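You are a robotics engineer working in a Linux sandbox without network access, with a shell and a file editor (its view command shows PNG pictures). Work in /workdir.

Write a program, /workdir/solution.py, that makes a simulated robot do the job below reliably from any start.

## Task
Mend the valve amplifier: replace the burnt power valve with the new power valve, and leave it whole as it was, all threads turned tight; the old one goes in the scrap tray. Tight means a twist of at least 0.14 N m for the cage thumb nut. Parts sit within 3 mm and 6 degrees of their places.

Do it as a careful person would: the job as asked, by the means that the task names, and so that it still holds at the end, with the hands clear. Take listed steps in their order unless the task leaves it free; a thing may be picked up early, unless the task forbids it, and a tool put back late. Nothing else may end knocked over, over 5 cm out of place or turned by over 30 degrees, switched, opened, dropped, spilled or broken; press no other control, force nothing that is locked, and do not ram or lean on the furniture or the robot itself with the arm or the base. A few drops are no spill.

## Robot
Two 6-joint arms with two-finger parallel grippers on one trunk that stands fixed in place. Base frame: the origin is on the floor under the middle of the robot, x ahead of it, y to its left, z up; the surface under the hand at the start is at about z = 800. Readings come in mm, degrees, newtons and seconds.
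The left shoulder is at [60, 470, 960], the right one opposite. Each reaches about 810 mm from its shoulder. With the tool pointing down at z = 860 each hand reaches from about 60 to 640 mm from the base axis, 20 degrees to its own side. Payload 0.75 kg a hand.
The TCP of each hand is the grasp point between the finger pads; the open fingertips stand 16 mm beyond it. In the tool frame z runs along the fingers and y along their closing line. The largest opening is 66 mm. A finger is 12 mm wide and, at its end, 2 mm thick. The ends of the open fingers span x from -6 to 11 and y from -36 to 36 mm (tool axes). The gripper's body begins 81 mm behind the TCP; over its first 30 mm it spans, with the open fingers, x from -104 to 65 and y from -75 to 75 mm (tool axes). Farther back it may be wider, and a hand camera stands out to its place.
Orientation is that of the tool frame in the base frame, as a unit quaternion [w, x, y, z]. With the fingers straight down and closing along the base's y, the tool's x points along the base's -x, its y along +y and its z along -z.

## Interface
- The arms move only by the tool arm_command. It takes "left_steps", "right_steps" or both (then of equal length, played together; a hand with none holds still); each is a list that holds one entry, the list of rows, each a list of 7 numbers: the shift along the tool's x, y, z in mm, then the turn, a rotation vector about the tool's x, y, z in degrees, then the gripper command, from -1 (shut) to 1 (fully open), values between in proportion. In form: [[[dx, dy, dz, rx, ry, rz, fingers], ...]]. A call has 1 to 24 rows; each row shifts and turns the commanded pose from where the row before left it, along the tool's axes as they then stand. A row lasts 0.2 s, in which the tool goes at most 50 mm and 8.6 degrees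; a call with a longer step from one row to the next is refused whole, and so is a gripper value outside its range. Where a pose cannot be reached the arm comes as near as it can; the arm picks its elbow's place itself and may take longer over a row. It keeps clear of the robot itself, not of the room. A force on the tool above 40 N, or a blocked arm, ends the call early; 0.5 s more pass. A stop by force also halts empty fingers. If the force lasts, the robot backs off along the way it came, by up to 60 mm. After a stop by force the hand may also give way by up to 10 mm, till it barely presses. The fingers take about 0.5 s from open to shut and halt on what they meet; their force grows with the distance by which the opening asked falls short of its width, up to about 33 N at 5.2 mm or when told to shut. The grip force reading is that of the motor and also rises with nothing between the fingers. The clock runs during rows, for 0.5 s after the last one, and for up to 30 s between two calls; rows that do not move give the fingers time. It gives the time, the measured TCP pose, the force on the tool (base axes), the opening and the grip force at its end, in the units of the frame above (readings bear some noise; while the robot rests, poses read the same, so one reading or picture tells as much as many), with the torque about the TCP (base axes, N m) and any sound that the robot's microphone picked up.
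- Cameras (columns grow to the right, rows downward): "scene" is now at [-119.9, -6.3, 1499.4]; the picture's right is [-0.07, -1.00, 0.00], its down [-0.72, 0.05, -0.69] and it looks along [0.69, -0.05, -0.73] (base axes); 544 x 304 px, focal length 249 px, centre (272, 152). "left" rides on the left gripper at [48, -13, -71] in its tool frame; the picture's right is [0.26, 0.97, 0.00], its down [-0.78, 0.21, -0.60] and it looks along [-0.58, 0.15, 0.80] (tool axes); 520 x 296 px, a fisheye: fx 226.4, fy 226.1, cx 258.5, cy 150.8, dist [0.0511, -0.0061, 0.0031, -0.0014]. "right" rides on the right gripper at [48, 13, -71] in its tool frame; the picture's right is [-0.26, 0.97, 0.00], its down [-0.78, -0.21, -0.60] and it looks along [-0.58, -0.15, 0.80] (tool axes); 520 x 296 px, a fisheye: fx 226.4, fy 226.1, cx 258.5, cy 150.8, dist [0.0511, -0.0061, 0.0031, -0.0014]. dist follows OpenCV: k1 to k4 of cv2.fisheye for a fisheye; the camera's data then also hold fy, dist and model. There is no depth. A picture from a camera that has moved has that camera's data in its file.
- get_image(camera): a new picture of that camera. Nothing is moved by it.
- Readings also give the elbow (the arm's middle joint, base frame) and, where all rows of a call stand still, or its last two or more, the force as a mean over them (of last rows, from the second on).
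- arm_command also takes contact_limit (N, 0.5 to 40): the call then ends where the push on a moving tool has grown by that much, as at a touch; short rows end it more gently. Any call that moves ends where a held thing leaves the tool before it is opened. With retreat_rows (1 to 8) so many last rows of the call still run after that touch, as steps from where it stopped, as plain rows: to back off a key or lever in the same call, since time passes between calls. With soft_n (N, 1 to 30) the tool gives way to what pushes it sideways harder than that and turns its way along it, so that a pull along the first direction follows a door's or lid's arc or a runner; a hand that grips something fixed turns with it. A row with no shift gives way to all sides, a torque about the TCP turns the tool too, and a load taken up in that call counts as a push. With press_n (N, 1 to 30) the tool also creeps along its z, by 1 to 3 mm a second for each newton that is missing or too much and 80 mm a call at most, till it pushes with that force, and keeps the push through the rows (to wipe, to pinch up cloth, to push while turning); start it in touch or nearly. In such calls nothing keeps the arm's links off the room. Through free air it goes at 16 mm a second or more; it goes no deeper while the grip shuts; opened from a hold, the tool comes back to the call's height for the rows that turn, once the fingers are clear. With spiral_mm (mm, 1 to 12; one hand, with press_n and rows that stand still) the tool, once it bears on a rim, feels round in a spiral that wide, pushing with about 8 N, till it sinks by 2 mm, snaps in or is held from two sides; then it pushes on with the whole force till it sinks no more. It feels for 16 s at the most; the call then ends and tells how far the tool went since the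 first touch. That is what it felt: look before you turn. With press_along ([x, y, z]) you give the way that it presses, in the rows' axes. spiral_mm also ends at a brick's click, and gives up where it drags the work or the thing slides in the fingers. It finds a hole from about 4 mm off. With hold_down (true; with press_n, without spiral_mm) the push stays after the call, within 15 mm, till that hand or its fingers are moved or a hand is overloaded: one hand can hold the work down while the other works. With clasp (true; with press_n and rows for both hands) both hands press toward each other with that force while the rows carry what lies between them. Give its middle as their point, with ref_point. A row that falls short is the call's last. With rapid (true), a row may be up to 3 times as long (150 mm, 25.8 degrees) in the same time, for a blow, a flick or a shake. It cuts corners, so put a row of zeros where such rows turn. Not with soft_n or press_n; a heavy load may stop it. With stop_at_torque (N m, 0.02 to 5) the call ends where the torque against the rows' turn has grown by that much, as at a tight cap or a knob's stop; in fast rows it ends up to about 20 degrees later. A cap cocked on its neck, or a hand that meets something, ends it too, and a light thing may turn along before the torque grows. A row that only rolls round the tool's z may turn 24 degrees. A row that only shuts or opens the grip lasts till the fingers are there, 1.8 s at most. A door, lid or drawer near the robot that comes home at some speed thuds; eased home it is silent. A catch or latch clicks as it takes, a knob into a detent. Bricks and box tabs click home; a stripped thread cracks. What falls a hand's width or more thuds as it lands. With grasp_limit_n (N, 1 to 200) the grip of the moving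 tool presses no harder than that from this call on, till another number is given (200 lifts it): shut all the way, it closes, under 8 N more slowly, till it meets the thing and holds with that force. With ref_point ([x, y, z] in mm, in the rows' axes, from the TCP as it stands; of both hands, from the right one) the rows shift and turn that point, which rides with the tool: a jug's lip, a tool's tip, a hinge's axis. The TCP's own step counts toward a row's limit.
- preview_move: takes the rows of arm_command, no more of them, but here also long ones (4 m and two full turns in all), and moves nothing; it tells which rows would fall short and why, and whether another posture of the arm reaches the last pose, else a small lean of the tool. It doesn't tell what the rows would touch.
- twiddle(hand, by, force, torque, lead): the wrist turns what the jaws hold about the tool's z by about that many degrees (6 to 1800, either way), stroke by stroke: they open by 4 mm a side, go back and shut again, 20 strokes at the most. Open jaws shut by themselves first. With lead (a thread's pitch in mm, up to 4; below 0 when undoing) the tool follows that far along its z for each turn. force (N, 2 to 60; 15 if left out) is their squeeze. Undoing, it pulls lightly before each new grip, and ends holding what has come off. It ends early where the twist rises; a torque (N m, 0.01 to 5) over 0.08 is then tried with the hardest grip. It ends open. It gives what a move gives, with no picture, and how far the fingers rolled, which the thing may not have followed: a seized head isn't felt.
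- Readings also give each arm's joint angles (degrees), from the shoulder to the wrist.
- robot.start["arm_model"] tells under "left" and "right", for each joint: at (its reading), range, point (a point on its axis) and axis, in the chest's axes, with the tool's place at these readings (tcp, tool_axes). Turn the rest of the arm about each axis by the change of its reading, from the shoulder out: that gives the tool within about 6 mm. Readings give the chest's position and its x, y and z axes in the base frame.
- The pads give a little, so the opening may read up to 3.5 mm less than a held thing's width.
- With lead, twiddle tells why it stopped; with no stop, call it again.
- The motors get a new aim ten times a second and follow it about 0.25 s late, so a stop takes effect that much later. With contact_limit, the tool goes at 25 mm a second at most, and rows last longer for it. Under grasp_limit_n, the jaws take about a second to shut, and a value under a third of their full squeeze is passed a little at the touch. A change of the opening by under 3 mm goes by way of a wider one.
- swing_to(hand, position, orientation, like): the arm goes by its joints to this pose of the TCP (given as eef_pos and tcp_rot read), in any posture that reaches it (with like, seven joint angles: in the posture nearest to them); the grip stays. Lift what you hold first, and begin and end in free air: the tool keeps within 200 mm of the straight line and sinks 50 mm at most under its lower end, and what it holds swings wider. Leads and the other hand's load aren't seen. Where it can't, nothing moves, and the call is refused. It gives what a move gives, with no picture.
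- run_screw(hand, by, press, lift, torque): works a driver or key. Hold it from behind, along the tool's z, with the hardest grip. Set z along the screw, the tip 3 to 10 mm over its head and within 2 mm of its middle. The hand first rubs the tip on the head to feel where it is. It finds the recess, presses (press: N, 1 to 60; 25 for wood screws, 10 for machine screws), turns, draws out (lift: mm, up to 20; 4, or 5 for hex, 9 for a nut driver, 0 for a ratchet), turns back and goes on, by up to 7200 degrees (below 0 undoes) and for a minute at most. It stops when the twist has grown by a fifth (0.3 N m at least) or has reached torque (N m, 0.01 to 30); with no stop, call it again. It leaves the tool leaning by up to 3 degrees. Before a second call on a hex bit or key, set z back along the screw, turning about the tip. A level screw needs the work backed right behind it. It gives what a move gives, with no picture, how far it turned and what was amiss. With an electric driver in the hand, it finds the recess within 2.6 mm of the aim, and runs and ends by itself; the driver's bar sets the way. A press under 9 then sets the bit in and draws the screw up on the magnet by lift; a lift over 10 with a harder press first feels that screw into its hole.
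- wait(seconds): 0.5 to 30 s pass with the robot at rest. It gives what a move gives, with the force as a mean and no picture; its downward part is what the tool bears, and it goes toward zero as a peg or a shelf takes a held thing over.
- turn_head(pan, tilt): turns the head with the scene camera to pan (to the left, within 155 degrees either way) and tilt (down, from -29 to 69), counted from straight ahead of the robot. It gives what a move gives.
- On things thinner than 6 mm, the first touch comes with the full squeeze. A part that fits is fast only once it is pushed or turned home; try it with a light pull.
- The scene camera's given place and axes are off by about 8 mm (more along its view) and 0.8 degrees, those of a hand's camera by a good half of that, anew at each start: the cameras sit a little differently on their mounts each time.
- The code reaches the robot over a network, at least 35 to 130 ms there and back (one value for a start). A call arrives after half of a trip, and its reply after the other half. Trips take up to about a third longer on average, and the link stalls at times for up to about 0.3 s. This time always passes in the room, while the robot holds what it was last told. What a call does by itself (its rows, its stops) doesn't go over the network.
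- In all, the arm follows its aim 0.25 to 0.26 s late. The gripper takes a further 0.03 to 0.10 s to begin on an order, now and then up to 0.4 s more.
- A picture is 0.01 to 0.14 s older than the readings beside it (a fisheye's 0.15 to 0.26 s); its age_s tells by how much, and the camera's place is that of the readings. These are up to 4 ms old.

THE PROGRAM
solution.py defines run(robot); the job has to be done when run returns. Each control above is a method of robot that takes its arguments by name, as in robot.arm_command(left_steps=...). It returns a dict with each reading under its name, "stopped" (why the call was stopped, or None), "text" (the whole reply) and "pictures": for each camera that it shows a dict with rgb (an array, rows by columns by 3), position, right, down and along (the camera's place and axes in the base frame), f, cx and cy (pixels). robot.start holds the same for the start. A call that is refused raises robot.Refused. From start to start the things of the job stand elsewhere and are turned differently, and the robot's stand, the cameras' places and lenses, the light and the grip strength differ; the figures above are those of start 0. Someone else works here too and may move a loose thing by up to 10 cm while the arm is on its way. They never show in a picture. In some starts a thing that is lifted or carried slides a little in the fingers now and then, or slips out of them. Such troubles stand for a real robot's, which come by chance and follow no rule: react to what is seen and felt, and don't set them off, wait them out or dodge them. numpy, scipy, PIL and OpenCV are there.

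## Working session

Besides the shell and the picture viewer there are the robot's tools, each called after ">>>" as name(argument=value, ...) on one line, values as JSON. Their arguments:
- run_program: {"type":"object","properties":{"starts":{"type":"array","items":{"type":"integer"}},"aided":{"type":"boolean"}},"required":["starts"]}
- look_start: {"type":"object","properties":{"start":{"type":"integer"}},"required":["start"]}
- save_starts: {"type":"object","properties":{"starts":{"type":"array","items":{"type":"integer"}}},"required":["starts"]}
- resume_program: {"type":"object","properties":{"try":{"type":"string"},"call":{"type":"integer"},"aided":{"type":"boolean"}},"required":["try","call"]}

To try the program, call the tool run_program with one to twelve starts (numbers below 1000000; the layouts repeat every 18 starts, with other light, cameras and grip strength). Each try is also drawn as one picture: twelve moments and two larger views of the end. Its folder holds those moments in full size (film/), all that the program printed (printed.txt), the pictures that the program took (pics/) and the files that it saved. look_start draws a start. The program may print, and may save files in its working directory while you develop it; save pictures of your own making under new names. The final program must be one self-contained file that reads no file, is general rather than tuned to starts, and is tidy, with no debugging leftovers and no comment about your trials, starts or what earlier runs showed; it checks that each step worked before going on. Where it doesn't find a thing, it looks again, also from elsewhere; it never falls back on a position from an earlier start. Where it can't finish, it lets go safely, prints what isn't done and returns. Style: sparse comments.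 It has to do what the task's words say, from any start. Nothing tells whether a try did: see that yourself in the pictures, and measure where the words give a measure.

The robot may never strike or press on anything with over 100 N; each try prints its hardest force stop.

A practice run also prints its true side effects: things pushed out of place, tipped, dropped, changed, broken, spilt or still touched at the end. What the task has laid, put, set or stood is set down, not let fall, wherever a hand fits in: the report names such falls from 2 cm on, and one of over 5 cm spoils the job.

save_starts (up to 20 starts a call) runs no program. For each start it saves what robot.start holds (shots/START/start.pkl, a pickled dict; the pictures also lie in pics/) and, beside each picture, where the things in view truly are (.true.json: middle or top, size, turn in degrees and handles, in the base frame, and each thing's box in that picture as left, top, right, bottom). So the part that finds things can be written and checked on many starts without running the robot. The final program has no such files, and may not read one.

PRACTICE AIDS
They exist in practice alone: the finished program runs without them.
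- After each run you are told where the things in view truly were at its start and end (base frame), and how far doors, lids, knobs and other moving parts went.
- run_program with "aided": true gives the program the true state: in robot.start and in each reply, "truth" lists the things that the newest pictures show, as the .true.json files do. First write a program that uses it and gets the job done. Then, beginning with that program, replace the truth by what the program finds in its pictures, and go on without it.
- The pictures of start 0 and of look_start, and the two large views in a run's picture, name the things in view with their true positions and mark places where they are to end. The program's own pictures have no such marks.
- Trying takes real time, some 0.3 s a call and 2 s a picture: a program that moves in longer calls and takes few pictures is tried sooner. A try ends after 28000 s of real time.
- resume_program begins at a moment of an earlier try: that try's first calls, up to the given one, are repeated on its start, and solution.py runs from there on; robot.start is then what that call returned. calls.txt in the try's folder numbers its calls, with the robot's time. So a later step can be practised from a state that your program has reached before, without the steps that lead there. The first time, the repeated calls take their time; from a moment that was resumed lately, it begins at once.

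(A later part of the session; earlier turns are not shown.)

```bash
cd /workdir; cat src/g_hands.py
```

```text
class Hands(Bench):
    """Picks things up and puts them down. A goal is a pose on a base, with a cost."""

    def effort(self, arm, T, shape, obstacles, least, near=None, off=backed):
        """How awkward a pose of the tool is; infinite if it, or the way to it, is out of reach or blocked."""
        if T[2, 2] > 0.2:
            return np.inf
        postures = []
        for P in (T, off(T, 20), off(T, 40), raised(T, shape.rise)):
            postures.append(arm.joints(P, postures[0] if postures else None))
            if arm.kin.margin(postures[-1]) < least:
                return np.inf
        rooms = []
        for q in postures:
            rooms.append(obstacles.room(arm, q, shape.opening))
            if rooms[-1] < least:
                return np.inf
        way = 0 if near is None else np.abs(postures[0] - near).max() / 500
        return 4 / min(map(arm.kin.margin, postures)) + 1 / min(rooms) + way

    def best_goal(self, thing, arm, grip, base, goals, obstacles, least, near):
        best = np.inf, None
        for T, cost in sorted(goals, key=lambda goal: goal[1]):
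            if cost + 0.3 < best[0]:
                cost += self.effort(arm, base @ T @ grip, thing.shape, obstacles, least, near)
                if cost < best[0]:
                    best = cost, T
        return best

    def plan(self, thing, base, goals, grips):
        """The arm, the grip and the thing's turn that best suit both taking it and giving it to one of the goals."""
        shape, obstacles = thing.shape, self.obstacles(thing)
        for least in (1.0, 0.45):
            best, lowest = None, np.inf
            for (grip, cost), arm in itertools.product(sorted(grips, key=lambda g: g[1]), self.arms):
                cost += 0.2 * (not arm.out)
                if cost + 0.8 > lowest:
                    continue
                takes = [thing.T @ spin(turn) @ grip for turn in shape.turns]
                failures = [sum(apart(T, other)[1] < 25 for other in thing.tried) for T in takes]
                costs = [cost + self.effort(arm, T, shape, obstacles, least) + count for T, count in zip(takes, failures)]
                take = takes[int(np.argmin(costs))]
                if min(costs) < lowest:
                    total = min(costs) + self.best_goal(thing, arm, grip, base.T, goals, obstacles, least, arm.joints(take))[0]
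                    if total < lowest:
                        best, lowest = (arm, grip, take @ inv(grip), least), total
            if best:
                return best

    def check(self, thing, view, mm=3.0):
        """Follows a small move of a resting thing; after a larger one it is astray."""
        shape, others, centre = thing.shape, self.scenery(view, thing), apply(thing.T, thing.centre)
        scenes, loose = thing.scenes[-2:] + [(view, others)], self.over_home(thing, thing.T) is None
        T = refine(scenes, shape, thing.T, mm if loose else 0.4, 0.4).T
        found = fit(scenes[-1:], shape.solids, T, centre, spread(0.03, 0.01), (2.5,))
        round_about = len(shape.turns) > 2 and abs(T[2, 2]) > 0.7
        moves = lattice((18, 18, 0, 0, 0, 0 if round_about else 12), (1.5, 1.5, 1, 1, 1, 3))
        start = best_move(view, placed(shape.solids, thing.T), others, moves, centre)[0] @ thing.T
        moved = refine(scenes[-1:], shape, start, 2, 0.4)
        if moved.share > found.share + 0.15:
            found, scenes = moved, scenes[-1:]
        least = 0.45 if loose and (found.share < 0.36 or found.count < 10) else 0.2
        if match(view, shape, found.T, others) < least or np.linalg.norm(apply(found.T, thing.centre) - centre) > 8:
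            thing.astray = True
            raise Trouble(f"the {thing.name} is not where it was")
        thing.T, thing.scenes = found.T, scenes

    def check_held(self, thing):
        """Looks at how the thing sits between the fingers, and follows a clear slide of it."""
        arm = thing.arm
        view = self.look(arm)
        if abs(arm.opening - thing.shape.width) > 4:
            raise Trouble(f"the {thing.name} has slipped from the fingers")
        T, R, pads = thing.now, arm.tool[:3, :3], apply(arm.tool, (PAD, 0, 8))
        scenes, solids = [(view, self.scenery(view, thing))], thing.shape.solids
        found = fit(scenes, solids, T, pads, spread(0.2, (0.1, 0.3, 0.1), R), (3, 2.5))
        start = best_move(view, placed(solids, T), scenes[0][1], lattice((8, 0, 8, 0, 16, 0), (1, 1, 1, 1, 1, 1), R), pads)[0] @ T
        slid = fit(scenes, solids, T, pads, spread((3, 0.3, 3), (0.3, 5, 0.3), R), (5, 4, 3, 2.5), start)
        if slid.share > max(0.4, found.share + 0.15):
            found = slid
        if found.share > 0.35:
            thing.held = inv(arm.tool) @ found.T
        return view

    def reach(self, thing, arm, grip, least):
        """Brings the open fingers round the thing, looking at it on the way."""
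        for _ in range(4):
            planned = thing.T
            self.bring(arm, self.clear_of(arm, thing.T @ grip), thing.shape.opening)
            self.check(thing, self.look(arm))
            if self.effort(arm, thing.T @ grip, thing.shape, self.obstacles(thing), least - 0.15) == np.inf:
                raise Trouble(f"the {thing.name} has moved")
            if (np.array(apart(planned, thing.T)) < (5, 8)).all():
                break
        thing.tried.append(thing.T @ grip)
        arm.move(self.clear_of(arm, thing.T @ grip), within=1.5)
        arm.move(backed(thing.T @ grip, 6), 8, 1.2)
        self.check(thing, self.look(arm), 1.5)
        arm.move(thing.T @ grip, 8, 0.7)

    def close(self, thing, arm):
        arm.grip(0, grasp_limit_n=thing.shape.force)
        if abs(arm.opening - thing.shape.width) > 4:
            arm.grip(thing.shape.opening)
            raise Trouble(f"the fingers did not get a proper hold of the {thing.name}")
        thing.held = inv(arm.tool) @ thing.T
        thing.held[1, 3] -= apply(thing.held, EZ * (inv(thing.held)[2, 3]))[1]
        thing.T, thing.arm, thing.scenes, thing.tried = None, arm, [], []

    def pick(self, thing, plan):
        arm, grip, thing.T, least = plan
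        self.reach(thing, arm, grip, least)
        self.close(thing, arm)
        start = arm.tool
        for height in (12, 18, 24, 30):
            arm.lean_on(raised(start, height), 3)
            if arm.tool[2, 3] > start[2, 3] + 3:
                return
        arm.lean_on(start)
        self.release(thing, start @ thing.held)
        raise Trouble(f"the {thing.name} does not come free")

    def roll(self, valve, way):
        """Rolls a lying valve a little way under a fingertip, if there is room for that."""
        obstacles, options = self.obstacles(valve), []
        if obstacles.distance(apply(valve.T, valve.shell) + 12 * way + 3 * EZ).min() < -3:
            return False
        corners, top = np.vstack([s.points for s in fingers(VALVE.opening)]), apply(valve.T, EZ * 52) + EZ * VALVE.width / 2
        for arm, yaw, tilt, roll in itertools.product(self.arms, range(0, 360, 10), (0, 20, 35, 45, 55, 60), range(0, 360, 10)):
            R = rot(EZ, yaw) @ rot(EY, tilt) @ rot(EZ, roll) @ DOWN
            T = pose(top - min(corners @ R.T, key=lambda corner: corner[2]), R)
            cost = sum(self.effort(arm, pose(mm * way) @ T, VALVE, obstacles, 0.7, off=raised) for mm in (-7, 20))
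            options.append((cost, arm, pose(-7 * way) @ T))
        cost, arm, T = min(options, key=lambda option: option[0])
        if cost == np.inf:
            return False
        self.bring(arm, self.clear_of(arm, T, raised), VALVE.opening)
        arm.move(raised(T, 5), 8, 0.8)
        valve.T, valve.astray = pose(12 * way) @ valve.T, True
        for mm, height in ((0, -5), (12, -5), (24, -5), (24, 15)):
            arm.lean_on(pose(mm * way + height * EZ) @ T, 2)
        self.withdraw(arm, raised)
        self.find(valve)
        return True

    def release(self, thing, T):
        arm, thing.T, thing.arm = thing.arm, T, None
        arm.grip(thing.shape.opening)
        return arm

    def lower(self, thing, goal, height):
        """Lets the thing down till it bears; returns how high over the goal that was."""
        arm = thing.arm
        for h in np.arange(height - 4, -8, -2.0):
            arm.lean_on(raised(goal, h) @ inv(thing.held))
            left = thing.now[2, 3] - goal[2, 3]
            if arm.force[2] > 5.5 and left > h + 0.5:
                break
        return left

    def height(self, thing, T):
        return apply(T, thing.shell)[:, 2].min() - self.level(T[:3, 3])

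    def let_down(self, thing):
        """Sets a thing down on whatever is under it."""
        T = thing.now
        height = self.height(thing, T)
        return self.release(thing, raised(T, self.lower(thing, raised(T, -height), height) - height))

    def goes_in(self, thing, goal, entry):
        """Lowers a thing onto its studs or into its socket. A valve is home only once it has snapped."""
        arm = thing.arm
        arm.heard = ""
        left = self.lower(thing, goal, entry + 4)
        if thing.shape is CAGE:
            return left < 2.5
        for depth in (5, 9, 13, 17):
            if left < 7 and "snap" not in arm.heard and arm.force[2] < 18:
                arm.lean_on(raised(goal, -depth) @ inv(thing.held))
        return "snap" in arm.heard

    def hop(self, arm, T):
        """Carries a nut the short way to just over T, in small steps. Where that way isn't free, only lifts it clear."""
        obstacles, load, top = self.obstacles(), self.load(arm), max(arm.tool[2, 3] + 6, T[2, 3] + 11)
        A, B = (raised(P, top - P[2, 3]) for P in (arm.tool, T))
        mm, degrees = apart(A, B)
        way = [blend(A, B, t) for t in np.linspace(0, 1, int(mm / 7) + 2)]
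        free = (arm.kin.margin(q) > 0 and obstacles.room(arm, q, arm.opening, load) > 0.6 for q in map(arm.joints, way))
        if mm > 80 or degrees > 30 or not all(free):
            self.withdraw(arm)
            return False
        for P in way:
            arm.move(P, 8, 1.5)
        return True

    def put(self, thing, base, goals, entry=0.0):
        """Sets the held thing down, or so many mm deep into its place; where it catches, tries a little to the side."""
        arm, obstacles = thing.arm, self.obstacles()
        if thing.shape is not NUT:
            self.withdraw(arm)
        self.check_held(thing)
        for lift in (0,) if entry else (0, 4, 8):
            goal = self.best_goal(thing, arm, inv(thing.held), pose(EZ * lift) @ base.T, goals, obstacles, 0.4, arm.q)[1]
            if goal is not None:
                break
        else:
            return None
        T = raised(base.T @ goal, lift) @ inv(thing.held)
        if thing.shape is not NUT or not self.hop(arm, T):
            self.bring(arm, self.clear_of(arm, T))
        view = self.check_held(thing)
        if base not in (self.board, self.amp):
            self.check(base, view)
        across = unit(arm.tool[:3, 1] * (1, 1, 0))
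        for x, y in OFFSETS if entry else OFFSETS[:1]:
            aim = lambda height: pose(x * np.cross(across, EZ) + y * across + height * EZ) @ base.T @ goal
            arm.move(aim(entry + lift + 6) @ inv(thing.held), 8, 1.0)
            self.check_held(thing)
            arm.move(aim(entry + lift + 4) @ inv(thing.held), 4, 0.5 if entry else 1.0)
            if self.goes_in(thing, aim(0), entry) if entry else self.lower(thing, aim(0), lift + 4) < lift + 9:
                return self.release(thing, base.T @ goal)
        raise Trouble(f"the {thing.name} does not go into its place")
```

```bash
cd /workdir; cat src/f_bench.py
```

```text
class Thing:
    """A loose thing. It stands at T or rides in an arm's hand at held. If it is astray, T is where it was last."""

    def __init__(self, name, shape, T=None):
        self.name, self.shape, self.T = name, shape, T
        self.shell = shell(shape.hulls, 8)
        self.centre = shape.hulls[0].points.mean(0)
        self.arm, self.held, self.astray = None, None, T is None
        self.home, self.scenes, self.tried = T, [], []

    @property
    def now(self):
        return self.arm.tool @ self.held if self.arm else self.T


class Obstacles:
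    def __init__(self, solids):
        self.planes = np.vstack([s.planes - (0, 0, 0, s.radius) for s in solids]).astype(np.float32)
        self.starts = np.cumsum([0] + [len(s.planes) for s in solids[:-1]])

    def distance(self, points):
        heights = self.planes[:, :3] @ points.T.astype(np.float32) + self.planes[:, 3:]
        return np.maximum.reduceat(heights, self.starts).min(0)

    def room(self, arm, q, opening, load=None, extra=0.0):
        """The least gap round the hand, its load and the forearm, as a share of the gap that is needed there."""
        T, joints, _ = arm.kin.frames(q + arm.errors[:6])
        jaws = JAWS + np.outer(np.sign(JAWS[:, 1]), EY) * (opening / 2 - 10)
        hand = np.vstack([PALM * (1, np.sign(arm.nominal_mount[1, 3]), 1), jaws])
        needed = 1.2 + 0.045 * (TIP - hand[:, 2])
        if load is not None:
            hand, needed = np.vstack([hand, load]), np.r_[needed, np.full(len(load), 3.0)]
        points, needed = np.vstack([apply(T, hand), np.linspace(joints[2], joints[3], 8)]), np.r_[needed, np.full(8, 60)]
        to_room = self.distance(apply(arm.stand(arm.errors), points)) / (needed + extra)
        return min(to_room.min(), (OWN_BODY.distance(points[:len(hand)]) / (8 + extra / 2)).min())


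OWN_BODY = Obstacles(BODY)


class Bench:
    """What stands where, and how the hands get about among it. One hand is out at a time."""

    def __init__(self, robot):
        self.robot = robot
        self.arms = [Arm(robot, side) for side in SIDES]
        self.board = Thing("board", Shape(GROUND, GROUND + [MAT, HOLDER], [], []), pose())
        self.amp = Thing("amplifier", AMPLIFIER, pose())
        self.things = [self.board, self.amp]

    def hulls(self, *but):
        return [s for t in self.things if t.T is not None and t not in but for s in placed(t.shape.hulls, t.T)]

    def obstacles(self, *but):
        return Obstacles(KEEP_OUT + self.hulls(*but))

    def scenery(self, view, but=None):
        return view.hand + [s for t in self.things if not t.astray and t is not but for s in placed(t.shape.hulls, t.now)]

    def level(self, point):
        """The height of the surface under a point."""
        x, y, _ = apply(inv(self.amp.T), point)
        if abs(x - 20) < 66 and abs(y) < 104.5:
            return DECK
        return BOARD if abs(point[0] - 5) < 110 and abs(point[1]) < 270 else BENCH

    def shift(self, thing, T):
        """Notes a thing's new pose. What stands on the amplifier goes with it."""
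        if thing is self.amp:
            for other in self.things:
                if other.T is not None and other.T[2, 3] > DECK - 5:
                    other.T = T @ inv(thing.T) @ other.T
        thing.T, thing.astray = T, False

    def load(self, arm):
        return next((apply(t.held, t.shell) for t in self.things if t.arm is arm), None)

    def route(self, arm, q):
        """A way by the joints, with the shoulder lifted on the way by as much as it takes."""
        obstacles, load = self.obstacles(), self.load(arm)
        room = lambda joints, extra=0: obstacles.room(arm, joints, arm.opening, load, extra)
        least = min(1.0, room(arm.q) - 0.1, room(q) - 0.1)
        t, ways = (1 - np.cos(np.linspace(0, np.pi, 45)[:, None])) / 2, []
        for lift in (0, 3, 6, 10, 14, 19, 25, 32, 40):
            path = arm.q + (3 - 2 * t) * t * t * (q - arm.q) - lift * np.sqrt(np.abs(np.sin(np.pi * t))) * np.eye(6)[1]
            poses = [arm.kin.forward(p) for p in path]
            along = np.r_[0, np.cumsum([np.hypot(*np.multiply(apart(A, B), (1, 4.5))) for A, B in zip(poses, poses[1:])])]
            extra = np.minimum(0.2 * np.minimum(along, along[-1] - along), 20)
            if path[:, 1].min() > arm.kin.low[1] + 2:
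                ways.append((min(map(room, path, extra)), path, along))
                if ways[-1][0] >= least:
                    break
        gap, path, along = max(ways, key=lambda way: way[0])
        if gap < least - 0.45:
            raise Trouble(f"there is no free way for the {arm.side} hand")
        count = int(along[-1] / 33) + 2
        marks = np.r_[0.3, 1:count, count - 0.3, count] / count * along[-1]
        return np.array([np.interp(marks, along, column) for column in path.T]).T

    def park(self, arm):
        if arm.out:
            arm.follow(self.route(arm, arm.home))

    def bring(self, arm, T, opening=None):
        for other in self.arms:
            if other is not arm:
                self.park(other)
        if opening and abs(opening - arm.opening) > 1.5:
            arm.grip(opening)
        arm.follow(self.route(arm, arm.joints(T)))

    def clear_of(self, arm, T, off=backed):
        """The nearest pose off T where the hand is clear of everything. A load always goes straight up."""
        obstacles, load, best = self.obstacles(), self.load(arm), T
        for mm in range(10, 160, 5):
            P = off(T, mm) if load is None else raised(T, mm)
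            q = arm.joints(P)
            if arm.kin.margin(q) < 0:
                break
            best = P
            if min(obstacles.room(arm, q, opening, load, 9) for opening in (0, arm.opening)) >= 1:
                break
        return best

    def withdraw(self, arm, off=backed):
        arm.move(self.clear_of(arm, arm.tool, off), 10)

    def look(self, arm):
        """A picture, in which the amplifier is followed too, since it slides at a light push."""
        view, T = arm.picture(), self.amp.T
        others, pivot = self.scenery(view, self.amp) + placed(FITTINGS, T), apply(T, EZ * DECK)
        lever = np.eye(6)
        lever[:3, 3:] = np.cross(pivot - view.T[:3, 3], np.eye(3))
        shake = lever @ spread(0.3, 0.1) @ lever.T

        def follow(mm, degrees, spans, start=None):
            slide = spread((mm, mm, 0), (0, 0, degrees))
            found = fit([(view, others)], CHASSIS, T, pivot, slide + shake, spans, start)
            return found._replace(T=twist(slide @ np.linalg.solve(slide + shake, move_about(found.T @ inv(T), pivot)), pivot) @ T)

        found = follow(0.4, 0.15, (4, 3, 2.5))
        if found.total > 50 and found.share < 0.6:
            start = best_move(view, placed(CHASSIS, T), others, lattice((15, 15, 0, 0, 0, 8), (1.5, 1.5, 1, 1, 1, 1)), pivot)[0] @ T
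            wide = follow(6, 3, (5, 4, 3, 2.5), start)
            if wide.count > 40 and wide.share > max(0.6, found.share + 0.2):
                found = wide
        if found.count >= 25 and found.share >= 0.55:
            self.shift(self.amp, found.T)
        return view

    def vantage(self, point, distance, unlike=(), but=None):
        """Brings a camera to see a point from the handiest side that differs from the given directions."""
        obstacles, screens, options = self.obstacles(), self.obstacles(but), []
        for arm, yaw, tilt in itertools.product(self.arms, range(0, 360, 20), (-25, -10, 5, 20)):
            R = rot(EZ, yaw) @ rot(EY, -tilt) @ DOWN
            T, along = arm.aim(point, distance, R), R @ arm.nominal_mount[:3, 2]
            q = arm.joints(T)
            if arm.kin.margin(q) > 4 and obstacles.room(arm, q, 66, self.load(arm), 20) > 1:
                hidden = screens.distance(point - np.outer(np.arange(25, distance, 10), along)).min() < 10
                alike = sum(max(along @ d - 0.75, 0) for d in unlike)
                busy = any(other.out for other in self.arms if other is not arm) + 9 * (self.load(arm) is not None)
                options.append((np.abs(q - arm.q).sum() / 300 + abs(tilt) / 40 + 4 * hidden + 12 * alike + busy, arm, T))
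        if not options:
            if distance > 600:
                raise Trouble("no camera can get a view there")
            return self.vantage(point, distance + 40, unlike, but)
        _, arm, T = min(options, key=lambda option: option[0])
        self.bring(arm, T)
        if self.load(arm) is None and arm.opening < 60:
            arm.grip(66)
        return arm

    def peek(self, point, distance, unlike=(), but=None):
        return self.look(self.vantage(np.array(point, float), distance, unlike, but))

    def over_home(self, thing, T):
        """How high a thing would stand over its own place; None if it would be elsewhere."""
        if thing.home is not None:
            x, y, z = (inv(self.amp.T @ thing.home) @ T)[:3, 3]
            return z if np.hypot(x, y) < 5 and T[2, 2] > 0.9 else None

    def candidates(self, thing, view):
        others, obstacles = self.scenery(view, thing), self.obstacles(thing, *(t for t in self.things if t.astray))
        if thing.shape is CAGE:
            poses = [T @ spin(180 * (T[:3, 0] @ thing.T[:3, 0] < 0)) for T in cage_sightings(view, others, self.level)]
        else:
            poses = sightings(view, thing.shape, others, self.level)
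        cores = [hull.points.mean(0) for hull in thing.shape.hulls[:2]]
        depth = lambda T, points: -obstacles.distance(apply(T, points)).min()
        poses = [T for T in poses if depth(T, thing.shell) < 9 and depth(T, cores) < 0 and self.over_home(thing, T) is None]
        for rise in () if thing.home is None else (0, 5, 10):
            T = raised(self.amp.T @ thing.home, rise)
            poses.append(fit([(view, others)], thing.shape.solids, T, T[:3, 3], spread((1, 1, 3), 0.03), (6, 4, 3, 2.5)).T)
        found = [(match(view, thing.shape, T, others), T) for T in poses]
        return sorted((sighting for sighting in found if sighting[0] > 0.25), key=lambda sighting: -sighting[0])

    def confirm(self, thing, point):
        """Takes two close looks at a sighting, and keeps the pose that best suits both."""
        distance, views, poses = 110 + np.ptp(thing.shell, axis=0).max() * 0.8, [], []
        for _ in range(2):
            views.append(self.peek(point, distance, [v.T[:3, 2] for v in views], thing))
            poses += [T for _, T in self.candidates(thing, views[-1]) if np.linalg.norm(apply(T, thing.centre) - point) < 40]
            if not poses:
                return False
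            point = apply(poses[0], thing.centre)
        scenes, verdicts = [(view, self.scenery(view, thing)) for view in views], []
        for found in (refine(scenes, thing.shape, T, 3) for T in poses):
            scores = [match(view, thing.shape, found.T, others) for view, others in scenes]
            if (score := (max(scores) + np.mean(scores)) / 2) > 0.47:
                verdicts.append((score + found.share / 3, found.T))
        if verdicts:
            self.shift(thing, max(verdicts, key=lambda verdict: verdict[0])[1])
            thing.scenes = scenes
        return bool(verdicts)

    def find(self, thing):
        """Searches outward from where the thing was last, and then again from other sides."""
        last = SEARCH[0] if thing.T is None else tuple(apply(thing.T, thing.centre))
        points, seen = sorted({last, *SEARCH}, key=lambda p: np.linalg.norm(np.subtract(p, last))), {}
        for _ in range(3):
            rejected = []
            for point in points:
                view = self.peek(point, 280, seen.setdefault(point, []), thing)
                seen[point].append(view.T[:3, 2])
                for score, T in self.candidates(thing, view):
                    spot = apply(T, thing.centre)
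                    if score > 0.33 and all(np.linalg.norm(spot - other) > 30 for other in rejected):
                        if self.confirm(thing, spot):
                            return
                        rejected.append(spot)
        raise Lost(f"the {thing.name} can't be found")

    def calibrate(self, arm):
        """Learns an arm's errors from views of the amplifier in postures as unlike as can be."""
        obstacles = Obstacles(KEEP_OUT + self.hulls() + [box((-130, 400), (-400, 400), (BENCH, 890))])
        poses = [arm.aim(np.array((15, 0, 870)), 260, rot(EZ, yaw) @ rot(EY, lean) @ rot(EZ, roll) @ DOWN)
                 for yaw in range(0, 360, 45) for lean in (10, 35, 60) for roll in range(0, 360, 30)]
        tried, views = [], []
        while len(views) < 10:
            if len(tried) > len(views) + 8:
                raise Lost(f"the {arm.side} camera doesn't recognise the amplifier")
            doubt, options = 1 / (1 + len(views)), []
            for T in poses:
                q = arm.joints(T)
                steep = (T @ arm.nominal_mount)[2, 2] < -0.45 - 0.35 * doubt
                if steep and arm.kin.margin(q) > 6 and obstacles.room(arm, q, 66, None, 15 + 30 * doubt) > 1:
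                    options.append((min([np.linalg.norm(q - other) for other in tried] + [200]) - np.linalg.norm(q - arm.q) / 4, T))
            self.bring(arm, max(options, key=lambda option: option[0])[1])
            tried.append(arm.q)
            view = arm.picture()
            if arm.learn_amplifier(view, 12 * doubt):
                views.append(view)
        arm.cov = arm.DOUBT
        arm.learn_fingers(views[0])
        for view in views:
            arm.learn_amplifier(view)
```

```bash
cd /workdir; cat src/e_arm.py; cat src/d_things.py
```

```text
class Trouble(Exception):
    """Something went wrong that is worth another try."""


class Lost(Exception):
    """The job can't be finished."""


def quaternion(R):
    return [float(v) for v in np.roll(Rotation.from_matrix(R).as_quat(), 1)]


def apart(A, B):
    return np.linalg.norm(A[:3, 3] - B[:3, 3]), angle(A[:3, :3].T @ B[:3, :3])


class Arm:
    """Moves one hand in the bench's frame, once it has learnt from its camera where the hand truly is."""

    # The doubt about what has to be learnt: the joints' zeros, the arm's stand and the camera's mount.
    DOUBT = block_diag(np.diag(np.square([1, 0.5, 0.5, 3.5, 2, 3])), spread((15, 15, 3), (0.2, 0.2, 2)), spread(5, 0.5))

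    def __init__(self, robot, side):
        self.robot, self.side = robot, side
        self.kin = Kinematics(robot.start["arm_model"][side], np.array(robot.start["chest position"]))
        self.heard = ""
        self.read(robot.start)
        self.nominal_mount = inv(self.kin.forward(self.q)) @ View(robot.start["pictures"][side]).T
        self.nominal_stand = np.eye(4)
        self.errors, self.cov = np.zeros(18), self.DOUBT
        self.sag = np.array([0, 0.2, 0.2, 0, 0, 0])
        self.command, self.jaws = self.kin.forward(self.q), 1.0
        self.home = self.kin.inverse(pose((215, np.sign(self.kin.shoulder[1]) * 370, 1120), DOWN))

    def read(self, reply):
        get = lambda name: np.array(reply[f"{self.side}_{name}"])
        T = pose(get("eef_pos"), Rotation.from_quat(np.roll(get("tcp_rot"), -1)).as_matrix())
        # The pose and the joint angles are both rounded; together they tell more than either.
        q, weights = get("joint angles")[[0, 1, 3, 4, 5, 6]], np.repeat([1 / 0.3, 1 / np.radians(0.06)], 3)
        J, F = self.kin.jacobian(q) * np.radians(0.03) * weights[:, None], self.kin.forward(q)
        self.q = q + 0.03 * np.linalg.solve(J.T @ J + np.eye(6), J.T @ (weights * move_about(T @ inv(F), F[:3, 3])))
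        self.force, self.torque, self.opening = get("wrist_force"), get("torque"), float(get("opening"))
        self.reply, self.heard = reply, self.heard + str(reply.get("heard") or "")

    def stand(self, errors):
        return twist(errors[6:12], EZ * DECK) @ self.nominal_stand

    def mount(self, errors):
        return twist(errors[12:], self.nominal_mount[:3, 3]) @ self.nominal_mount

    def place(self, q, errors=None):
        errors = self.errors if errors is None else errors
        return self.stand(errors) @ self.kin.forward(q + errors[:6])

    @property
    def tool(self):
        return self.place(self.q)

    @property
    def out(self):
        return np.abs(self.q - self.home)[:3].max() > 5

    def joints(self, T, near=None):
        zero = self.errors[:6]
        q = self.kin.inverse(inv(self.stand(self.errors)) @ T, None if near is None else near + zero)
        return None if q is None else q - zero

    def aim(self, point, distance, R):
        """The pose of the tool, turned by R, whose camera has the point straight ahead."""
        return pose(point - R @ (self.nominal_mount[:3, 3] + distance * self.nominal_mount[:3, 2]), R)

    def swing(self, q):
        """Goes by the joints, after which the commanded pose is known exactly."""
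        T = self.kin.forward(q)
        self.read(self.robot.swing_to(hand=self.side, position=T[:3, 3].tolist(), orientation=quaternion(T[:3, :3]),
                                      like=np.insert(q, 2, 0.0).tolist()))
        self.command = T

    def settle(self):
        self.read(self.robot.wait(seconds=0.5))
        if self.command is None:
            self.swing(self.q - self.sag)

    def send(self, commands, jaws=None, **options):
        """Plays commanded poses as rows."""
        rows, at = [], self.command
        for T, grip in zip(commands, jaws or [self.jaws] * len(commands)):
            mm, degrees = apart(at, T)
            roll = mm < 1e-3 and at[:3, 2] @ T[:3, 2] > 1 - 1e-10
            count = max(1, int(np.ceil(max(mm / 48, degrees / (23 if roll else 8.3)))))
            for P in [blend(at, T, (i + 1) / count) for i in range(count)]:
                D = inv(at) @ P
                rows.append((np.r_[D[:3, 3], np.degrees(log(D[:3, :3])), grip].round(4).tolist(), P))
                at = P
        for k in range(0, len(rows), 24):
            part = rows[k:k + 24]
            self.read(self.robot.arm_command(**{self.side + "_steps": [[row for row, _ in part]]}, **options))
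            self.command, self.jaws = part[-1][1], part[-1][0][6]
            if self.reply["stopped"] or "out of reach" in self.reply["text"]:
                self.command = None
                raise Trouble(f"the {self.side} hand was stopped: {self.reply['stopped'] or 'out of reach'}")

    def follow(self, path, free=True):
        """Follows joint angles. A joint rests at its command plus its sag, less its friction, which grows with the load."""
        friction = (0.16, 0.3, 0.27, 0.11, 0.15, 0.14) + np.abs(self.sag) * (0, 0.55, 0.3, 0, 0, 0)
        way, last, commands = np.zeros(6), self.q, []
        for q in path:
            way, last = np.clip(way + (q - last) / 0.06, -1, 1), q
            commands.append(self.kin.forward(q - self.sag + way * friction))
        self.send(commands + commands[-1:] + ([commands[-1], self.kin.forward(last - self.sag)] if free else []))
        if free:
            self.sag = self.sag + (0.6 if len(path) > 1 else 0.4) * np.clip(self.q - last, -1.5, 1.5) * np.abs(way)

    def line(self, goal, step=25.0):
        start, q, path = self.tool, self.q, []
        mm, degrees = apart(start, goal)
        count = max(1, int(np.ceil(max(mm / step, degrees / 6))))
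        for t in np.r_[0.3, 1:count, count - 0.3, count] / count if count > 1 else (0.3, 0.7, 1):
            q = self.joints(blend(start, goal, t), q)
            if self.kin.margin(q) < min(0, self.kin.margin(self.q) - 1):
                raise Trouble(f"the {self.side} arm can't reach there")
            path.append(q)
        return path

    def move(self, goal, step=25.0, within=None):
        """Goes straight through free air, and on request corrects until it is within so many mm to the sides."""
        self.follow(self.line(goal, step))
        for _ in range(10 if within else 0):
            if np.linalg.norm(self.force) > 13:
                raise Trouble(f"the {self.side} hand touches something")
            if max(np.linalg.norm((self.tool - goal)[:3, 3] * (1, 1, 0.45)), apart(self.tool, goal)[1]) < within:
                break
            self.follow(self.line(goal)[-1:])

    def grip(self, opening, **options):
        self.send([self.command] * 2, [float(np.clip(opening / 33 - 1, -1, 1))] * 2, **options)

    def lean_on(self, goal, step=4.0):
        """Heads for a goal that may lie a little beyond a touch."""
        self.follow(self.line(goal, step), free=False)

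    def picture(self):
        view = View(self.robot.get_image(camera=self.side)["pictures"][self.side])
        view.q, view.T, view.hand = self.q, self.tool @ self.mount(self.errors), placed(fingers(self.opening), self.tool)
        return view

    def learn(self, camera, view, solids, others, moves, least):
        """A Kalman update of the errors, where camera(errors) is the view's pose in the frame of the solids."""
        C = view.T = camera(self.errors)
        eye, J = C[:3, 3], np.zeros((6, 18))
        for i in range(18):
            J[:, i] = move_about(camera(self.errors + 1e-4 * np.eye(18)[i]) @ inv(C), eye) / 1e-4
        S = J @ self.cov @ J.T + spread(0.1, 0.03)
        start = best_move(view, solids, others, lattice(*moves, C[:3, :3]), eye, 3.5)[0] if moves else None
        found = fit([(view, others)], solids, np.eye(4), eye, S, (8, 8, 5, 3, 2.5) if moves else (4, 3, 2.5), start)
        if found.count < least or found.share < 0.55:
            return False
        K = self.cov @ J.T @ np.linalg.inv(S)
        self.errors = self.errors - K @ move_about(found.T, eye)
        self.cov = self.cov - K @ (S - found.cov) @ K.T
        return True

    def learn_fingers(self, view):
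        """The open fingers show where the camera sits on the hand."""
        return self.learn(self.mount, view, fingers(self.opening), [], ((10.5, 10.5, 15, 0, 0, 0), (1.5, 1.5, 3, 1, 1, 1)), 80)

    def learn_amplifier(self, view, degrees=0):
        camera = lambda errors: self.place(view.q, errors) @ self.mount(errors)
        moves = degrees and ((0, 0, 0, degrees, degrees, 0.7 * degrees), (1, 1, 1, 0.9, 0.9, 2))
        return self.learn(camera, view, WHOLE, GROUND + placed(fingers(self.opening), self.place(view.q)), moves, 120)


# Sizes in mm. The bench's frame has its origin on the floor under the cage, and its y along the row of valves.
BENCH, BOARD, DECK, FOOT, SEAT = 800.0, 808.3, 852.7, 856.7, 855.5
STUDS, SOCKETS = (-88.0, 88.0), (-27.0, 27.0)
TIP, PAD = 16.4, 3.3
RISE = 0.06  # of a thumb nut in one stroke
ATTEMPTS = 14
SEARCH = [(x, y, BOARD) for x, y in ((-10, -220), (160, -180), (-90, -60), (-80, 90), (0, 200), (170, 0), (170, 160), (30, -380))]
OFFSETS = [(0, 0), (0, 0), (1.7, 0), (-1.7, 0), (0, 1.5), (0, -1.5), (3.4, 0), (-3.4, 0), (2, 2), (-2, -2), (2, -2), (-2, 2)]

GROUND = [box((-105, 115), (-270, 270), (BENCH, BOARD), "wood", weight=0),
          box((-130, 500), (-700, 700), (BENCH - 20, BENCH), weight=0)]
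MAT = box((-70.3, 105.3), (-125.2, 125.2), (BOARD, BOARD + 0.5), "blue")
HOLDER = box((38, 82), (-182, -138), (BOARD, 825), "wood", weight=0)
# The leaning leaflet, the punch, and the odds and ends behind the board.
KEEP_OUT = [Solid([(x, y, z) for x, z in ((-102, BENCH), (110, BENCH), (110, 1068), (78, 1068)) for y in (288, 740)], None)]
KEEP_OUT += [box(x, y, (BENCH, top)) for x, y, top in (
    ((135, 325), (-378, -282), 806), ((150, 262), (-377, -283), 841), ((110, 320), (-350, -310), 892),
    ((130, 380), (258, 460), 816), ((149, 241), (106, 194), 832), ((159, 231), (-27, 47), 815), ((163, 187), (-141, -69), 813),
    ((233, 257), (-117, -93), 851), ((250, 500), (-55, 250), 880), ((165, 350), (-507, -425), 842))]
# The robot's own platform and the arms' bases, in the base frame.
BODY = [box((-300, 184), (-620, 620), (700, 843))]
BODY += [drum(r, (800, z), None, 60, y, n=8) for r, z in ((115, 915), (75, 1000)) for y in (-470, 470)]
CHASSIS = [box((-45.9, 86), (-104.7, 104.7), (812.7, DECK), "cream", 2.7), box((-46.7, -45.7), (-99.9, 99.9), (814.7, 848), "dark"),
           box((46, 82.2), (3.9, 52.2), (DECK, 898.9), "dark", 6.8), box((46, 82.2), (-52.2, -3.9), (DECK, 898.9), "dark", 6.8)]
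FITTINGS = [drum(17, (850, SEAT + 11.3), "cream", 0, y, n=12) for y in SOCKETS]
FITTINGS += [drum(2, (850, 862), None, 0, y, n=4) for y in STUDS]


def fingers(opening):
    solids = []
    for s in (-1, 1):
        def side(points):
            return (np.array(points, float) + (0, opening / 2, 0)) * (1, s, 1)
        blade = [(x, y, TIP) for x in (-1.6, 8.2) for y in (0, 1.6)] + [(x, y, -53.1) for x in (-26.4, 22.7) for y in (6.8, 29.7)]
        knuckle = np.vstack([ring(9.7, y, 17.6, -49.8, 32) for y in (6.8, 25.5)])[:, [0, 2, 1]]
        slide = [(x, y, z) for x, z in ((25.3, -80), (25.3, -53), (-24, -44), (-24, -80)) for y in (5.8, 27.5)]
        solids += [Solid(side(blade), "dark"), Solid(side(knuckle), "dark", weight=0.5), Solid(side(slide), "dark", weight=0)]
    return solids


JAWS = shell(fingers(20)[::3] + fingers(20)[2::3], 8)
# The right hand's rail, body, motor, wrist and camera; the left hand is its mirror image.
PALM = shell([box((-19, 24), (-76, 76), (-96, -71)), box((-40, 14), (-20, 20), (-132, -84)),
              box((-104, -40), (-26, 26), (-135, -88)), drum(42, (-200, -131), n=8),
              Solid([(x, y, z) for x, z in ((24, -86), (50, -92), (66, -81), (55, -67), (24, -76)) for y in (0, 25)], None)], 12)

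# solids: what shows, the most telling first. hulls: the room that it takes. rests: how it can lie on a flat surface.
# turns: the turns about its z that leave it the same. grips: poses of the tool on it, each with a cost.
# width, opening and force: of the fingers that take it. rise: how far it must go up to come free.
# spares: poorer grips, which will do to shift it but not to fit it.
Shape = namedtuple("Shape", "solids hulls rests turns grips width opening force rise spares", defaults=[[], 0, 0, 0, 0, []])


def grip_at(z, lean, roll=0, depth=0, x=0):
    """The tool leaning over a thing's axis, with the camera lowered for a positive lean."""
    return spin(roll) @ pose((x, 0, z), rot(EY, -lean) @ DOWN) @ pose((-PAD, 0, -depth))


def frames():
    bars = []
    for z, s in itertools.product(((0, 6), (88.1, 93.9)), (-1, 1)):
        bars += [box(sorted((s * 26, s * 23)), (-52, 52), z, "dark"), box((-26, 26), sorted((s * 52, s * 49)), z, "dark")]
    return bars


AMPLIFIER = Shape(CHASSIS, CHASSIS + FITTINGS, [pose(EZ * -BOARD)], [0])
FEET = [box((-11, 11), y, (0, 3.9), "dark") for y in ((-100, -51), (51, 100))]
CAGE = Shape(frames() + FEET, [box((-25.8, 25.8), (-51.8, 51.8), (0, 93.9), "shade")] + FEET, [pose()], [0],
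             [(grip_at(84, lean, roll), abs(lean + 8) / 30) for lean in (-30, -15, 0, 15, 30) for roll in (-90, 90)],
             51.1, 66, 200, 95,
             [(grip_at(84, lean, roll, x=-x * np.sign(lean)), abs(lean) / 30 + x / 20)
              for lean in (-60, -45, -30, -15, 15, 30, 45, 60) for roll in (-90, 90) for x in (0, 15, 30)])
NUT = Shape([drum(10.7, (4.1, 14.2), "brass"), drum(6, (0, 4.1), "brass", n=12)], [drum(11, (0, 14.2), "brass", n=12)],
            [pose(), pose(EZ * 10.5, rot(EY, 90)) @ pose(EZ * -9.1), pose(EZ * 14.2, DOWN)], range(0, 360, 15),
            [(pose(EZ * 21.6, DOWN), 0)], 20.6, 33, 200, 25,
            [(grip_at(9.1, lean, depth=depth), depth / 8) for depth in (11, 16) for lean in range(-165, 181, 15)])
VALVE = Shape([drum(14.8, (11.6, 29.4), "red"), drum(3.4, (0.5, 11.6), "dark", n=12), drum(11.3, (34.5, 35), "grey", weight=0.5),
               drum(7, (35, 62), "steel", weight=0.2, n=12), dome(12.6, (62, 79.5), "grey", 0.2)],
              [drum(15, (11, 30), n=12), drum(13.4, (30, 79), n=8), drum(3.6, (0, 11), n=6)],
              [pose(), pose((0, 0, 14.3), rot(EY, 92)) @ pose((0, 0, -39.5))], np.arange(0, 360, 7.5),
              [(grip_at(z, lean, depth=depth), abs(lean - 45) / 60 + abs(z - 50) / 25 + (depth - 6) / 12)
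               for z in (42, 50, 60) for depth in (6, 11) for lean in range(-140, 141, 10)], 25.9, 35, 20, 35,
              [(grip_at(z, lean, depth=depth), depth / 8)
               for z in (42, 50, 60) for depth in (15, 18) for lean in range(-140, 141, 5)])
BURNT = VALVE._replace(solids=[drum(14.8, (11.6, 29.4), "maroon"), VALVE.solids[1], drum(12.8, (29.4, 65.7), "smoke", weight=0.3),
                               dome(13.6, (65.7, 80.2), "grey", 0.5)])
TRAY = Shape([box((-60, 60), (-45, 45), (0, 25), "red", 3)],
             [box((-60, 60), (-45, 45), (0, 4), "red")] + [box(x, (-45, 45), (0, 25), "red") for x in ((-60, -55), (55, 60))] +
             [box((-60, 60), y, (0, 25), "red") for y in ((-45, -40), (40, 45))], [pose()], [0, 180])
WHOLE = [MAT] + CHASSIS + placed(CAGE.hulls, pose(EZ * DECK)) + [s.at(pose((0, y, FOOT))) for y in STUDS for s in NUT.solids]


def find_board(view):
    """Where the board with the whole amplifier stands before the robot, or None."""
    moves, trials = lattice((50, 50, 0, 0, 0, 10), (10, 10, 1, 1, 1, 5)), []
    for x, y, yaw in itertools.product(range(300, 601, 100), range(-300, 301, 100), (-25, 0, 25)):
        T = pose((x, y, 0), rot(EZ, yaw))
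        move, score = best_move(view, placed(WHOLE, T), [], moves, T[:3, 3], 2.0, 5.0)
        trials.append((score, move @ T))
    found = [fit([(view, [])], WHOLE, T, apply(T, EZ * DECK), spread((8, 8, 1), (0.3, 0.3, 5)), (4, 3, 2.5))
             for _, T in sorted(trials, key=lambda trial: -trial[0])[:5]]
    best = max(found, key=lambda f: f.count)
    return best.T if best.count > 30 and best.share > 0.45 else None


def patches(view, key, others):
    """The area and the middle of each patch of a solid's colour that no known solid accounts for."""
    mask = (likeness(view.tone - view.cast, *np.float32(COLOURS[key.colour])) > 0.5).astype(np.uint8)
    pixels = np.argwhere(mask)[:, ::-1]
    rays = view.rays(pixels)
    for solid in others:
        if solid.colour == key.colour:
            mask[tuple(pixels[np.isfinite(solid.hit(view.T[:3, 3], rays))].T[::-1])] = 0
    _, _, stats, middles = cv2.connectedComponentsWithStats(mask)
    return zip(stats[1:, 4], middles[1:])


def sightings(view, shape, others, level):
    """Where the shape may rest in a view, starting from the patches of its main colour."""
    key, eye = shape.solids[0], view.T[:3, 3]
    centre, size = key.points.mean(0), np.ptp(key.points, axis=0).max() + 2 * key.radius
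    for area, pixel in patches(view, key, others):
        for rest in shape.rests:
            rest, trials = pose(-apply(rest, centre) * (1, 1, 0)) @ rest, []
            height = apply(rest, centre)[2]
            point = next(p for z in (DECK, BOARD, BENCH) if level(p := view.on_plane(pixel, z + height)) >= z)
            grain = np.linalg.norm(point - eye) / view.f[0]
            if not 0.06 < area * (grain / size) ** 2 < 1.6 or area < 12 or grain > 4.5 or not -140 < point[0] < 330:
                continue
            upright = len(shape.turns) > 2 and abs(rest[2, 2]) > 0.99
            step = max(2 * grain, size / 20)
            moves = lattice((0.3 * size, 0.3 * size, 0, 0, 0, 0 if upright else 7), (step, step, 1, 1, 1, 7))
            for yaw in [0] if upright else range(0, 180 if shape is TRAY else 360, 20):
                T = pose(point - EZ * height, rot(EZ, yaw)) @ rest
                move, score = best_move(view, placed(shape.solids, T), others, moves, point, 2.5, max(3, size / grain / 12))
                trials.append((score, move @ T))
            for score, T in sorted(trials, key=lambda trial: -trial[0])[:4]:
                if score > 0.15:
                    yield refine([(view, others)], shape, T).T


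def cage_sightings(view, others, level):
    """Where the cage may stand near the middle of a view. Its thin bars are first merged into one dark block."""
    middle, block, trials = view.on_plane(view.c, DECK), copy.copy(view), []
    gap = int(16 * view.f[0] / np.linalg.norm(middle - view.T[:3, 3])) + 1
    block.tone = tones(cv2.morphologyEx(view.smooth, cv2.MORPH_OPEN, np.ones((gap, gap))))
    coarse = lattice((25, 25, 0, 0, 0, 0), (5,) * 6)
    for x, y, yaw in itertools.product(range(-100, 101, 50), range(-100, 101, 50), range(0, 180, 12)):
        point = middle + (x, y, 0)
        T = pose((*point[:2], level(point)), rot(EZ, yaw))
        move, score = best_move(block, placed(CAGE.hulls, T), others, coarse, point, 4.0)
        trials.append((score, move @ T))
    for _, T in sorted(trials, key=lambda trial: -trial[0])[:5]:
        T, fine = raised(T, level(T[:3, 3]) - T[2, 3]), lattice((8, 50, 0, 0, 0, 8), (2,) * 6, T[:3, :3])
        yield refine([(view, others)], CAGE, best_move(view, placed(CAGE.solids, T), others, fine, T[:3, 3], 1.5)[0] @ T, 2).T


def match(view, shape, T, others):
    """How well a view shows a shape at T, from 0 to 1. The cage has no faces to show, only its frames and its outline."""
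    if shape is not CAGE:
        return resemblance(view, placed(shape.solids, T), others)
    bars, outline = (fit([(view, others)], solids, T, T[:3, 3], spread(0.03, 0.01), (2.5,))
                     for solids in (CAGE.solids, [Solid(CAGE.hulls[0].points, "dark")] + FEET))
    return (bars.share + outline.share) / 2 * min(bars.count / 80, 1)


def refine(scenes, shape, T, mm=4.0, height=3.0):
    """Fits a resting thing. Only a lying one can be out of level."""
    if abs(T[2, 2]) < 0.7:
        prior = spread((mm, mm, height), (1.6 * height, 1.6 * height, 2 * mm))
        axis = np.r_[0, 0, 0, T[:3, 2]]
        flat = np.eye(6) - 0.99 * np.outer(axis, axis)
        prior = flat @ prior @ flat
    else:
        prior = spread((mm, mm, 0.1), (0.03, 0.03, 0.03 if len(shape.turns) > 2 else 1.5 * mm))
    return fit(scenes, shape.solids, T, apply(T, shape.solids[0].points.mean(0)), prior, (6, 4, 3, 2.5))
```

```bash
cd /workdir; cat src/x_log.py; cat dbg.py; cat t_verify.py
```

```text
import os, pickle, traceback, time, json
np.set_printoptions(precision=2, suppress=True, linewidth=200)
RESUME = json.load(open('/workdir/resume.json')) if os.path.exists('/workdir/resume.json') else None
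LOG, STATE, LIVE, FIRST, JOB, STEP = [], {}, {}, [], [], [0]
SHAPES = dict(AMPLIFIER=AMPLIFIER, CAGE=CAGE, NUT=NUT, VALVE=VALVE, BURNT=BURNT, TRAY=TRAY)
def snapshot():
    s = {k: {a: b for a, b in vars(o).items() if a not in ('robot', 'reply', 'kin', 'found', 'arms')} for k, o in LIVE.items()}
    if JOB:
        j = JOB[0]
        s['things'] = [dict({a: b for a, b in vars(t).items() if a not in ('shape', 'arm', 'shell', 'scenes')}, arm=t.arm and t.arm.side, shape=([k for k, v in SHAPES.items() if v is t.shape] + [None])[0]) for t in j.things]
        s['job'] = dict(old=j.old and j.things.index(j.old), step=STEP[0], rest={a: b for a, b in vars(j).items() if type(b) in (np.ndarray, float, int, bool, tuple)})
    return pickle.dumps(s)
def saved():
    return pickle.loads(pickle.load(open('/workdir/runs/%s/state.pkl' % RESUME[0], 'rb'))[RESUME[1]])
_init = Arm.__init__
def init(self, robot, side):
    if RESUME:
        now = robot.start; robot.start = pickle.load(open('/workdir/runs/%s/log.pkl' % RESUME[0], 'rb'))['start']
        _init(self, robot, side); FIRST.append(robot.start); robot.start = now
        vars(self).update(saved()[side])
    else:
        _init(self, robot, side)
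    LIVE[side] = self
Arm.__init__ = init
_jinit = Job.__init__
def jinit(self, robot):
    _jinit(self, robot); JOB.append(self)
    if RESUME:
        s = saved()
        for t, d in zip(self.things, s['things']):
            shape = SHAPES.get(d['shape'], t.shape); d.pop('centre', 0); d.pop('missed', 0); vars(t).update(d); t.shape = shape; t.scenes = []; t.arm = d['arm'] and LIVE[d['arm']]
        self.old = s['job']['old'] and self.things[s['job']['old']]; vars(self).update(s['job']['rest']); STEP[0] = s['job']['step']
Job.__init__ = jinit
_steps = Job.steps
def steps(self):
    def marked(k, name, f):
        STEP[0] = k; note('== [%d] t=%.0f step %d %s' % (self.robot.n, self.robot.clock, k, name)); return f()
    all_ = [(name, partial(marked, k, name, f)) for k, (name, f) in enumerate(_steps(self))]
    return all_[STEP[0]:(RESUME[2] if RESUME and len(RESUME) > 2 else None)]
Job.steps = steps
OUT = open("notes.txt", "w")
def note(*a):
    print(*a, file=OUT, flush=True)
def truth(r, name):
    t = r['truth']; t = t['things'] if isinstance(t, dict) else t
    return [x for x in t if x['name'] == name and 'centre' in x]
class Proxy:
    def __init__(s, robot):
        s._r = robot; s.start = robot.start; s.Refused = robot.Refused; s.n = RESUME[1] if RESUME else 0; s.clock = 0
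    def __getattr__(s, name):
        def call(**kw):
            STATE[s.n] = snapshot()
            try:
                r = getattr(s._r, name)(**kw)
            except s.Refused as e:
                note('  [%d] REFUSED' % s.n, name, e); raise
            s.n += 1; s.clock = r.get('clock') or s.clock
            LOG.append(dict(kind='call', n=s.n, name=name, kw=kw, r=r))
            if r.get('stopped'): note('  [%d] STOPPED' % s.n, r['stopped'])
            if r.get('heard'): note('  [%d] SOUND' % s.n, r['heard'])
            return r
        return call
_picture = Arm.picture
def picture(self):
    v = _picture(self)
    LOG.append(dict(kind='look', n=self.robot.n, side=self.side, T=v.T, tool=self.tool, mount=self.mount(self.errors), errors=self.errors.copy(), opening=self.opening, sure=True, stand=self.stand(self.errors), q=self.q))
    return v
Arm.picture = picture
FITS, MATCH = [], [0]
_fit, _match = fit, match
def fit(*a, **k):
    FITS.append(_fit(*a, **k)); del FITS[:-20]; return FITS[-1]
def match(*a):
    k = FITS[:]; MATCH[0] = _match(*a); FITS[:] = k; return MATCH[0]
_look = Bench.look
def look(self, arm):
    v = _look(self, arm)
    note('  [%d] look' % self.robot.n, arm.side, FITS[-1].count, round(FITS[-1].share, 2), 'tool', arm.tool[:3, 3], 'amp', show(self.amp.T))
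    return v
Bench.look = look
_cal = Bench.calibrate
def cal(self, arm):
    _cal(self, arm); e = arm.errors
    note('  [%d] calibrated' % self.robot.n, arm.side, e[:6], arm.stand(e)[:3, 3], e[12:15], np.degrees(e[15:]))
Bench.calibrate = cal
def show(x):
    if isinstance(x, Thing): return x.name
    if isinstance(x, View): return ''
    if isinstance(x, Arm): return x.side
    if isinstance(x, np.ndarray) and x.shape == (4, 4): return 'T%s/%s' % (x[:3, 3], np.degrees(log(x[:3, :3])).round(1))
    if isinstance(x, (list, tuple)): return '[%d]' % len(x) if len(x) > 4 else '(' + ' '.join(map(show, x)) + ')'
    return '%.2f' % x if isinstance(x, float) else str(x)
def traced(cls, name):
    f = getattr(cls, name)
    def g(self, *a, **k):
        try:
            r = f(self, *a, **k)
        except (Trouble, Lost) as e:
            note('  [%d] %s !! %r' % (self.robot.n, name, e), *(['m', round(MATCH[0], 2), [round(f.share, 2) for f in FITS[-2:]]] if name == 'check' else [])); raise
        th = [x for x in a if isinstance(x, Thing)]
        arm = [x for x in self.arms if x.out]
        note('  [%d] %s(%s) -> %s' % (self.robot.n, name, ' '.join(show(x) for x in a if not isinstance(x, (list, np.ndarray))), show(r)), *([('T=' + show(th[0].T)) if th[0].T is not None else 'held=' + show(inv(th[0].held)) if th[0].arm else 'lost'] if th else []),
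             *(['F', arm[0].force, 'o', arm[0].opening] if arm and name in ('close', 'lower', 'comes_off', 'check_held') else []),
             *(['fit', FITS[-2].count, round(FITS[-2].share, 2), 'slid', round(FITS[-1].share, 2), np.array(apart(FITS[-1].T, FITS[-2].T))] if name.startswith('check') else []),
             *(['m', round(MATCH[0], 2)] if name == 'check' else []))
        return r
    setattr(cls, name, g)
for cls, names in ((Bench, 'confirm find'), (Hands, 'plan roll check check_held close hop lower goes_in put'), (Job, 'centre_on comes_off tighten recover tray_is_filled')):
    for name in names.split():
        if hasattr(cls, name): traced(cls, name)
_run = run
def run(robot):
    p = Proxy(robot)
    try:
        _run(p)
    except Exception:
        note(traceback.format_exc()); print(traceback.format_exc()[-600:])
    finally:
        note('calls', p.n, 'cpu', time.process_time(), 'clock', p.clock)
        STATE[p.n] = snapshot(); pickle.dump(STATE, open('state.pkl', 'wb'))
        pickle.dump(dict(start=FIRST[0] if FIRST else robot.start, log=LOG), open('log.pkl', 'wb'))
from dev import *
import sys
exec(src('a_base','b_cam','c_fit','d_things','e_arm','f_bench','g_hands','h_job'))
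EX=np.eye(3)[0]; G=globals(); SH=dict(AMPLIFIER=AMPLIFIER, CAGE=CAGE, NUT=NUT, VALVE=VALVE, BURNT=BURNT, TRAY=TRAY)
_c={}
def data(run):
    if run not in _c: _c[run]=load(run),pickle.load(open(f'/workdir/runs/{run}/state.pkl','rb'))
    return _c[run]
def job_at(run,n):
    """state after call n (and the computing that followed it)"""
    D,S=data(run); s=pickle.loads(S[n])
    class R:
        start=D['start']; Refused=KeyError
    j=Job(R)
    for a in j.arms:
        vars(a).update(s[a.side])
    for t,d in zip(j.things,s['things']):
        shape=SH.get(d['shape'],t.shape); d.pop('centre',0); vars(t).update(d); t.shape=shape; t.arm=d['arm'] and j.arms[SIDES.index(d['arm'])]
    j.old=s['job']['old'] and j.things[s['job']['old']]; vars(j).update(s['job']['rest'])
    return j
def call(run,n): return [e for e in data(run)[0]['log'] if e['kind']=='call' and e['n']==n][0]
def view_at(run,n):
    D,S=data(run); e=[e for e in D['log'] if e['kind']=='look' and e['n']==n][0]; r=call(run,n)['r']
    v=View(r['pictures'][e['side']]); v.T=e['T']; v.tool=e['T']@inv(e['mount']); v.hand=placed(fingers(e['opening']),v.tool); v.sure=e['sure']; v.side=e['side']; v.truth=r.get('truth'); v.e=e
    return v
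def look_ns(run,lo=0,hi=10**9): return [e['n'] for e in data(run)[0]['log'] if e['kind']=='look' and lo<=e['n']<=hi]
def tr(r,name):
    t=r['truth'] if isinstance(r,dict) and 'truth' in r else r; t=t['things'] if isinstance(t,dict) else t
    return [x for x in t if x['name']==name and 'centre' in x]
def draw(run,n,who=None,s=2,box=None,amp=False):
    j=job_at(run,n); v=view_at(run,n)
    who=dict(amp=1,cage=2,tray=3,new=4,n0=5,n1=6,old=7,good=8)[who]; t=j.things[who]
    T=t.T if t.T is not None else v.tool@t.held
    return overlay(G,v,placed(t.shape.solids,T),j.scenery(v,j.things[who])+(placed(FITTINGS,T) if who==1 else []),s,box=box)
def ents(run,lo,hi):
    for e in data(run)[0]['log']:
        if e['kind']=='call' and lo<=e['n']<=hi: yield e
from dbg import *
import glob,re,dbg
for d in sorted(glob.glob('runs/%s*'%sys.argv[1])):
    run=d[5:]; L=open(d+'/notes.txt').read().splitlines(); C={e['n']:e for e in data(run)[0]['log'] if e['kind']=='call'}
    o=[]
    for l in L:
        m=re.search(r'\[(\d+)\] tighten\((\w+)\) -> True',l)
        if m:
            n,s=int(m[1]),m[2]; tz=[C[k]['r'][s+'_torque'][2] for k in range(n-4,n+1)]
            o.append('%s peak %.2f open %.2f'%(s[0],tz[-3],tz[-2]))
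    rise=[re.search(r'-> ([-\d.]+)',l)[1] for l in L if re.search(r'centre_on\(thumb nut \w+ 0\)',l)]
    snd=[l.split('SOUND')[1].strip()[:30] for l in L if 'SOUND' in l]
    F=max(np.linalg.norm(e['r'][s+'_wrist_force']) for e in C.values() for s in SIDES if s+'_wrist_force' in e['r'])
    print(run,o,'rise',rise,snd,'Fmax %.0f'%F); dbg._c.clear()
```

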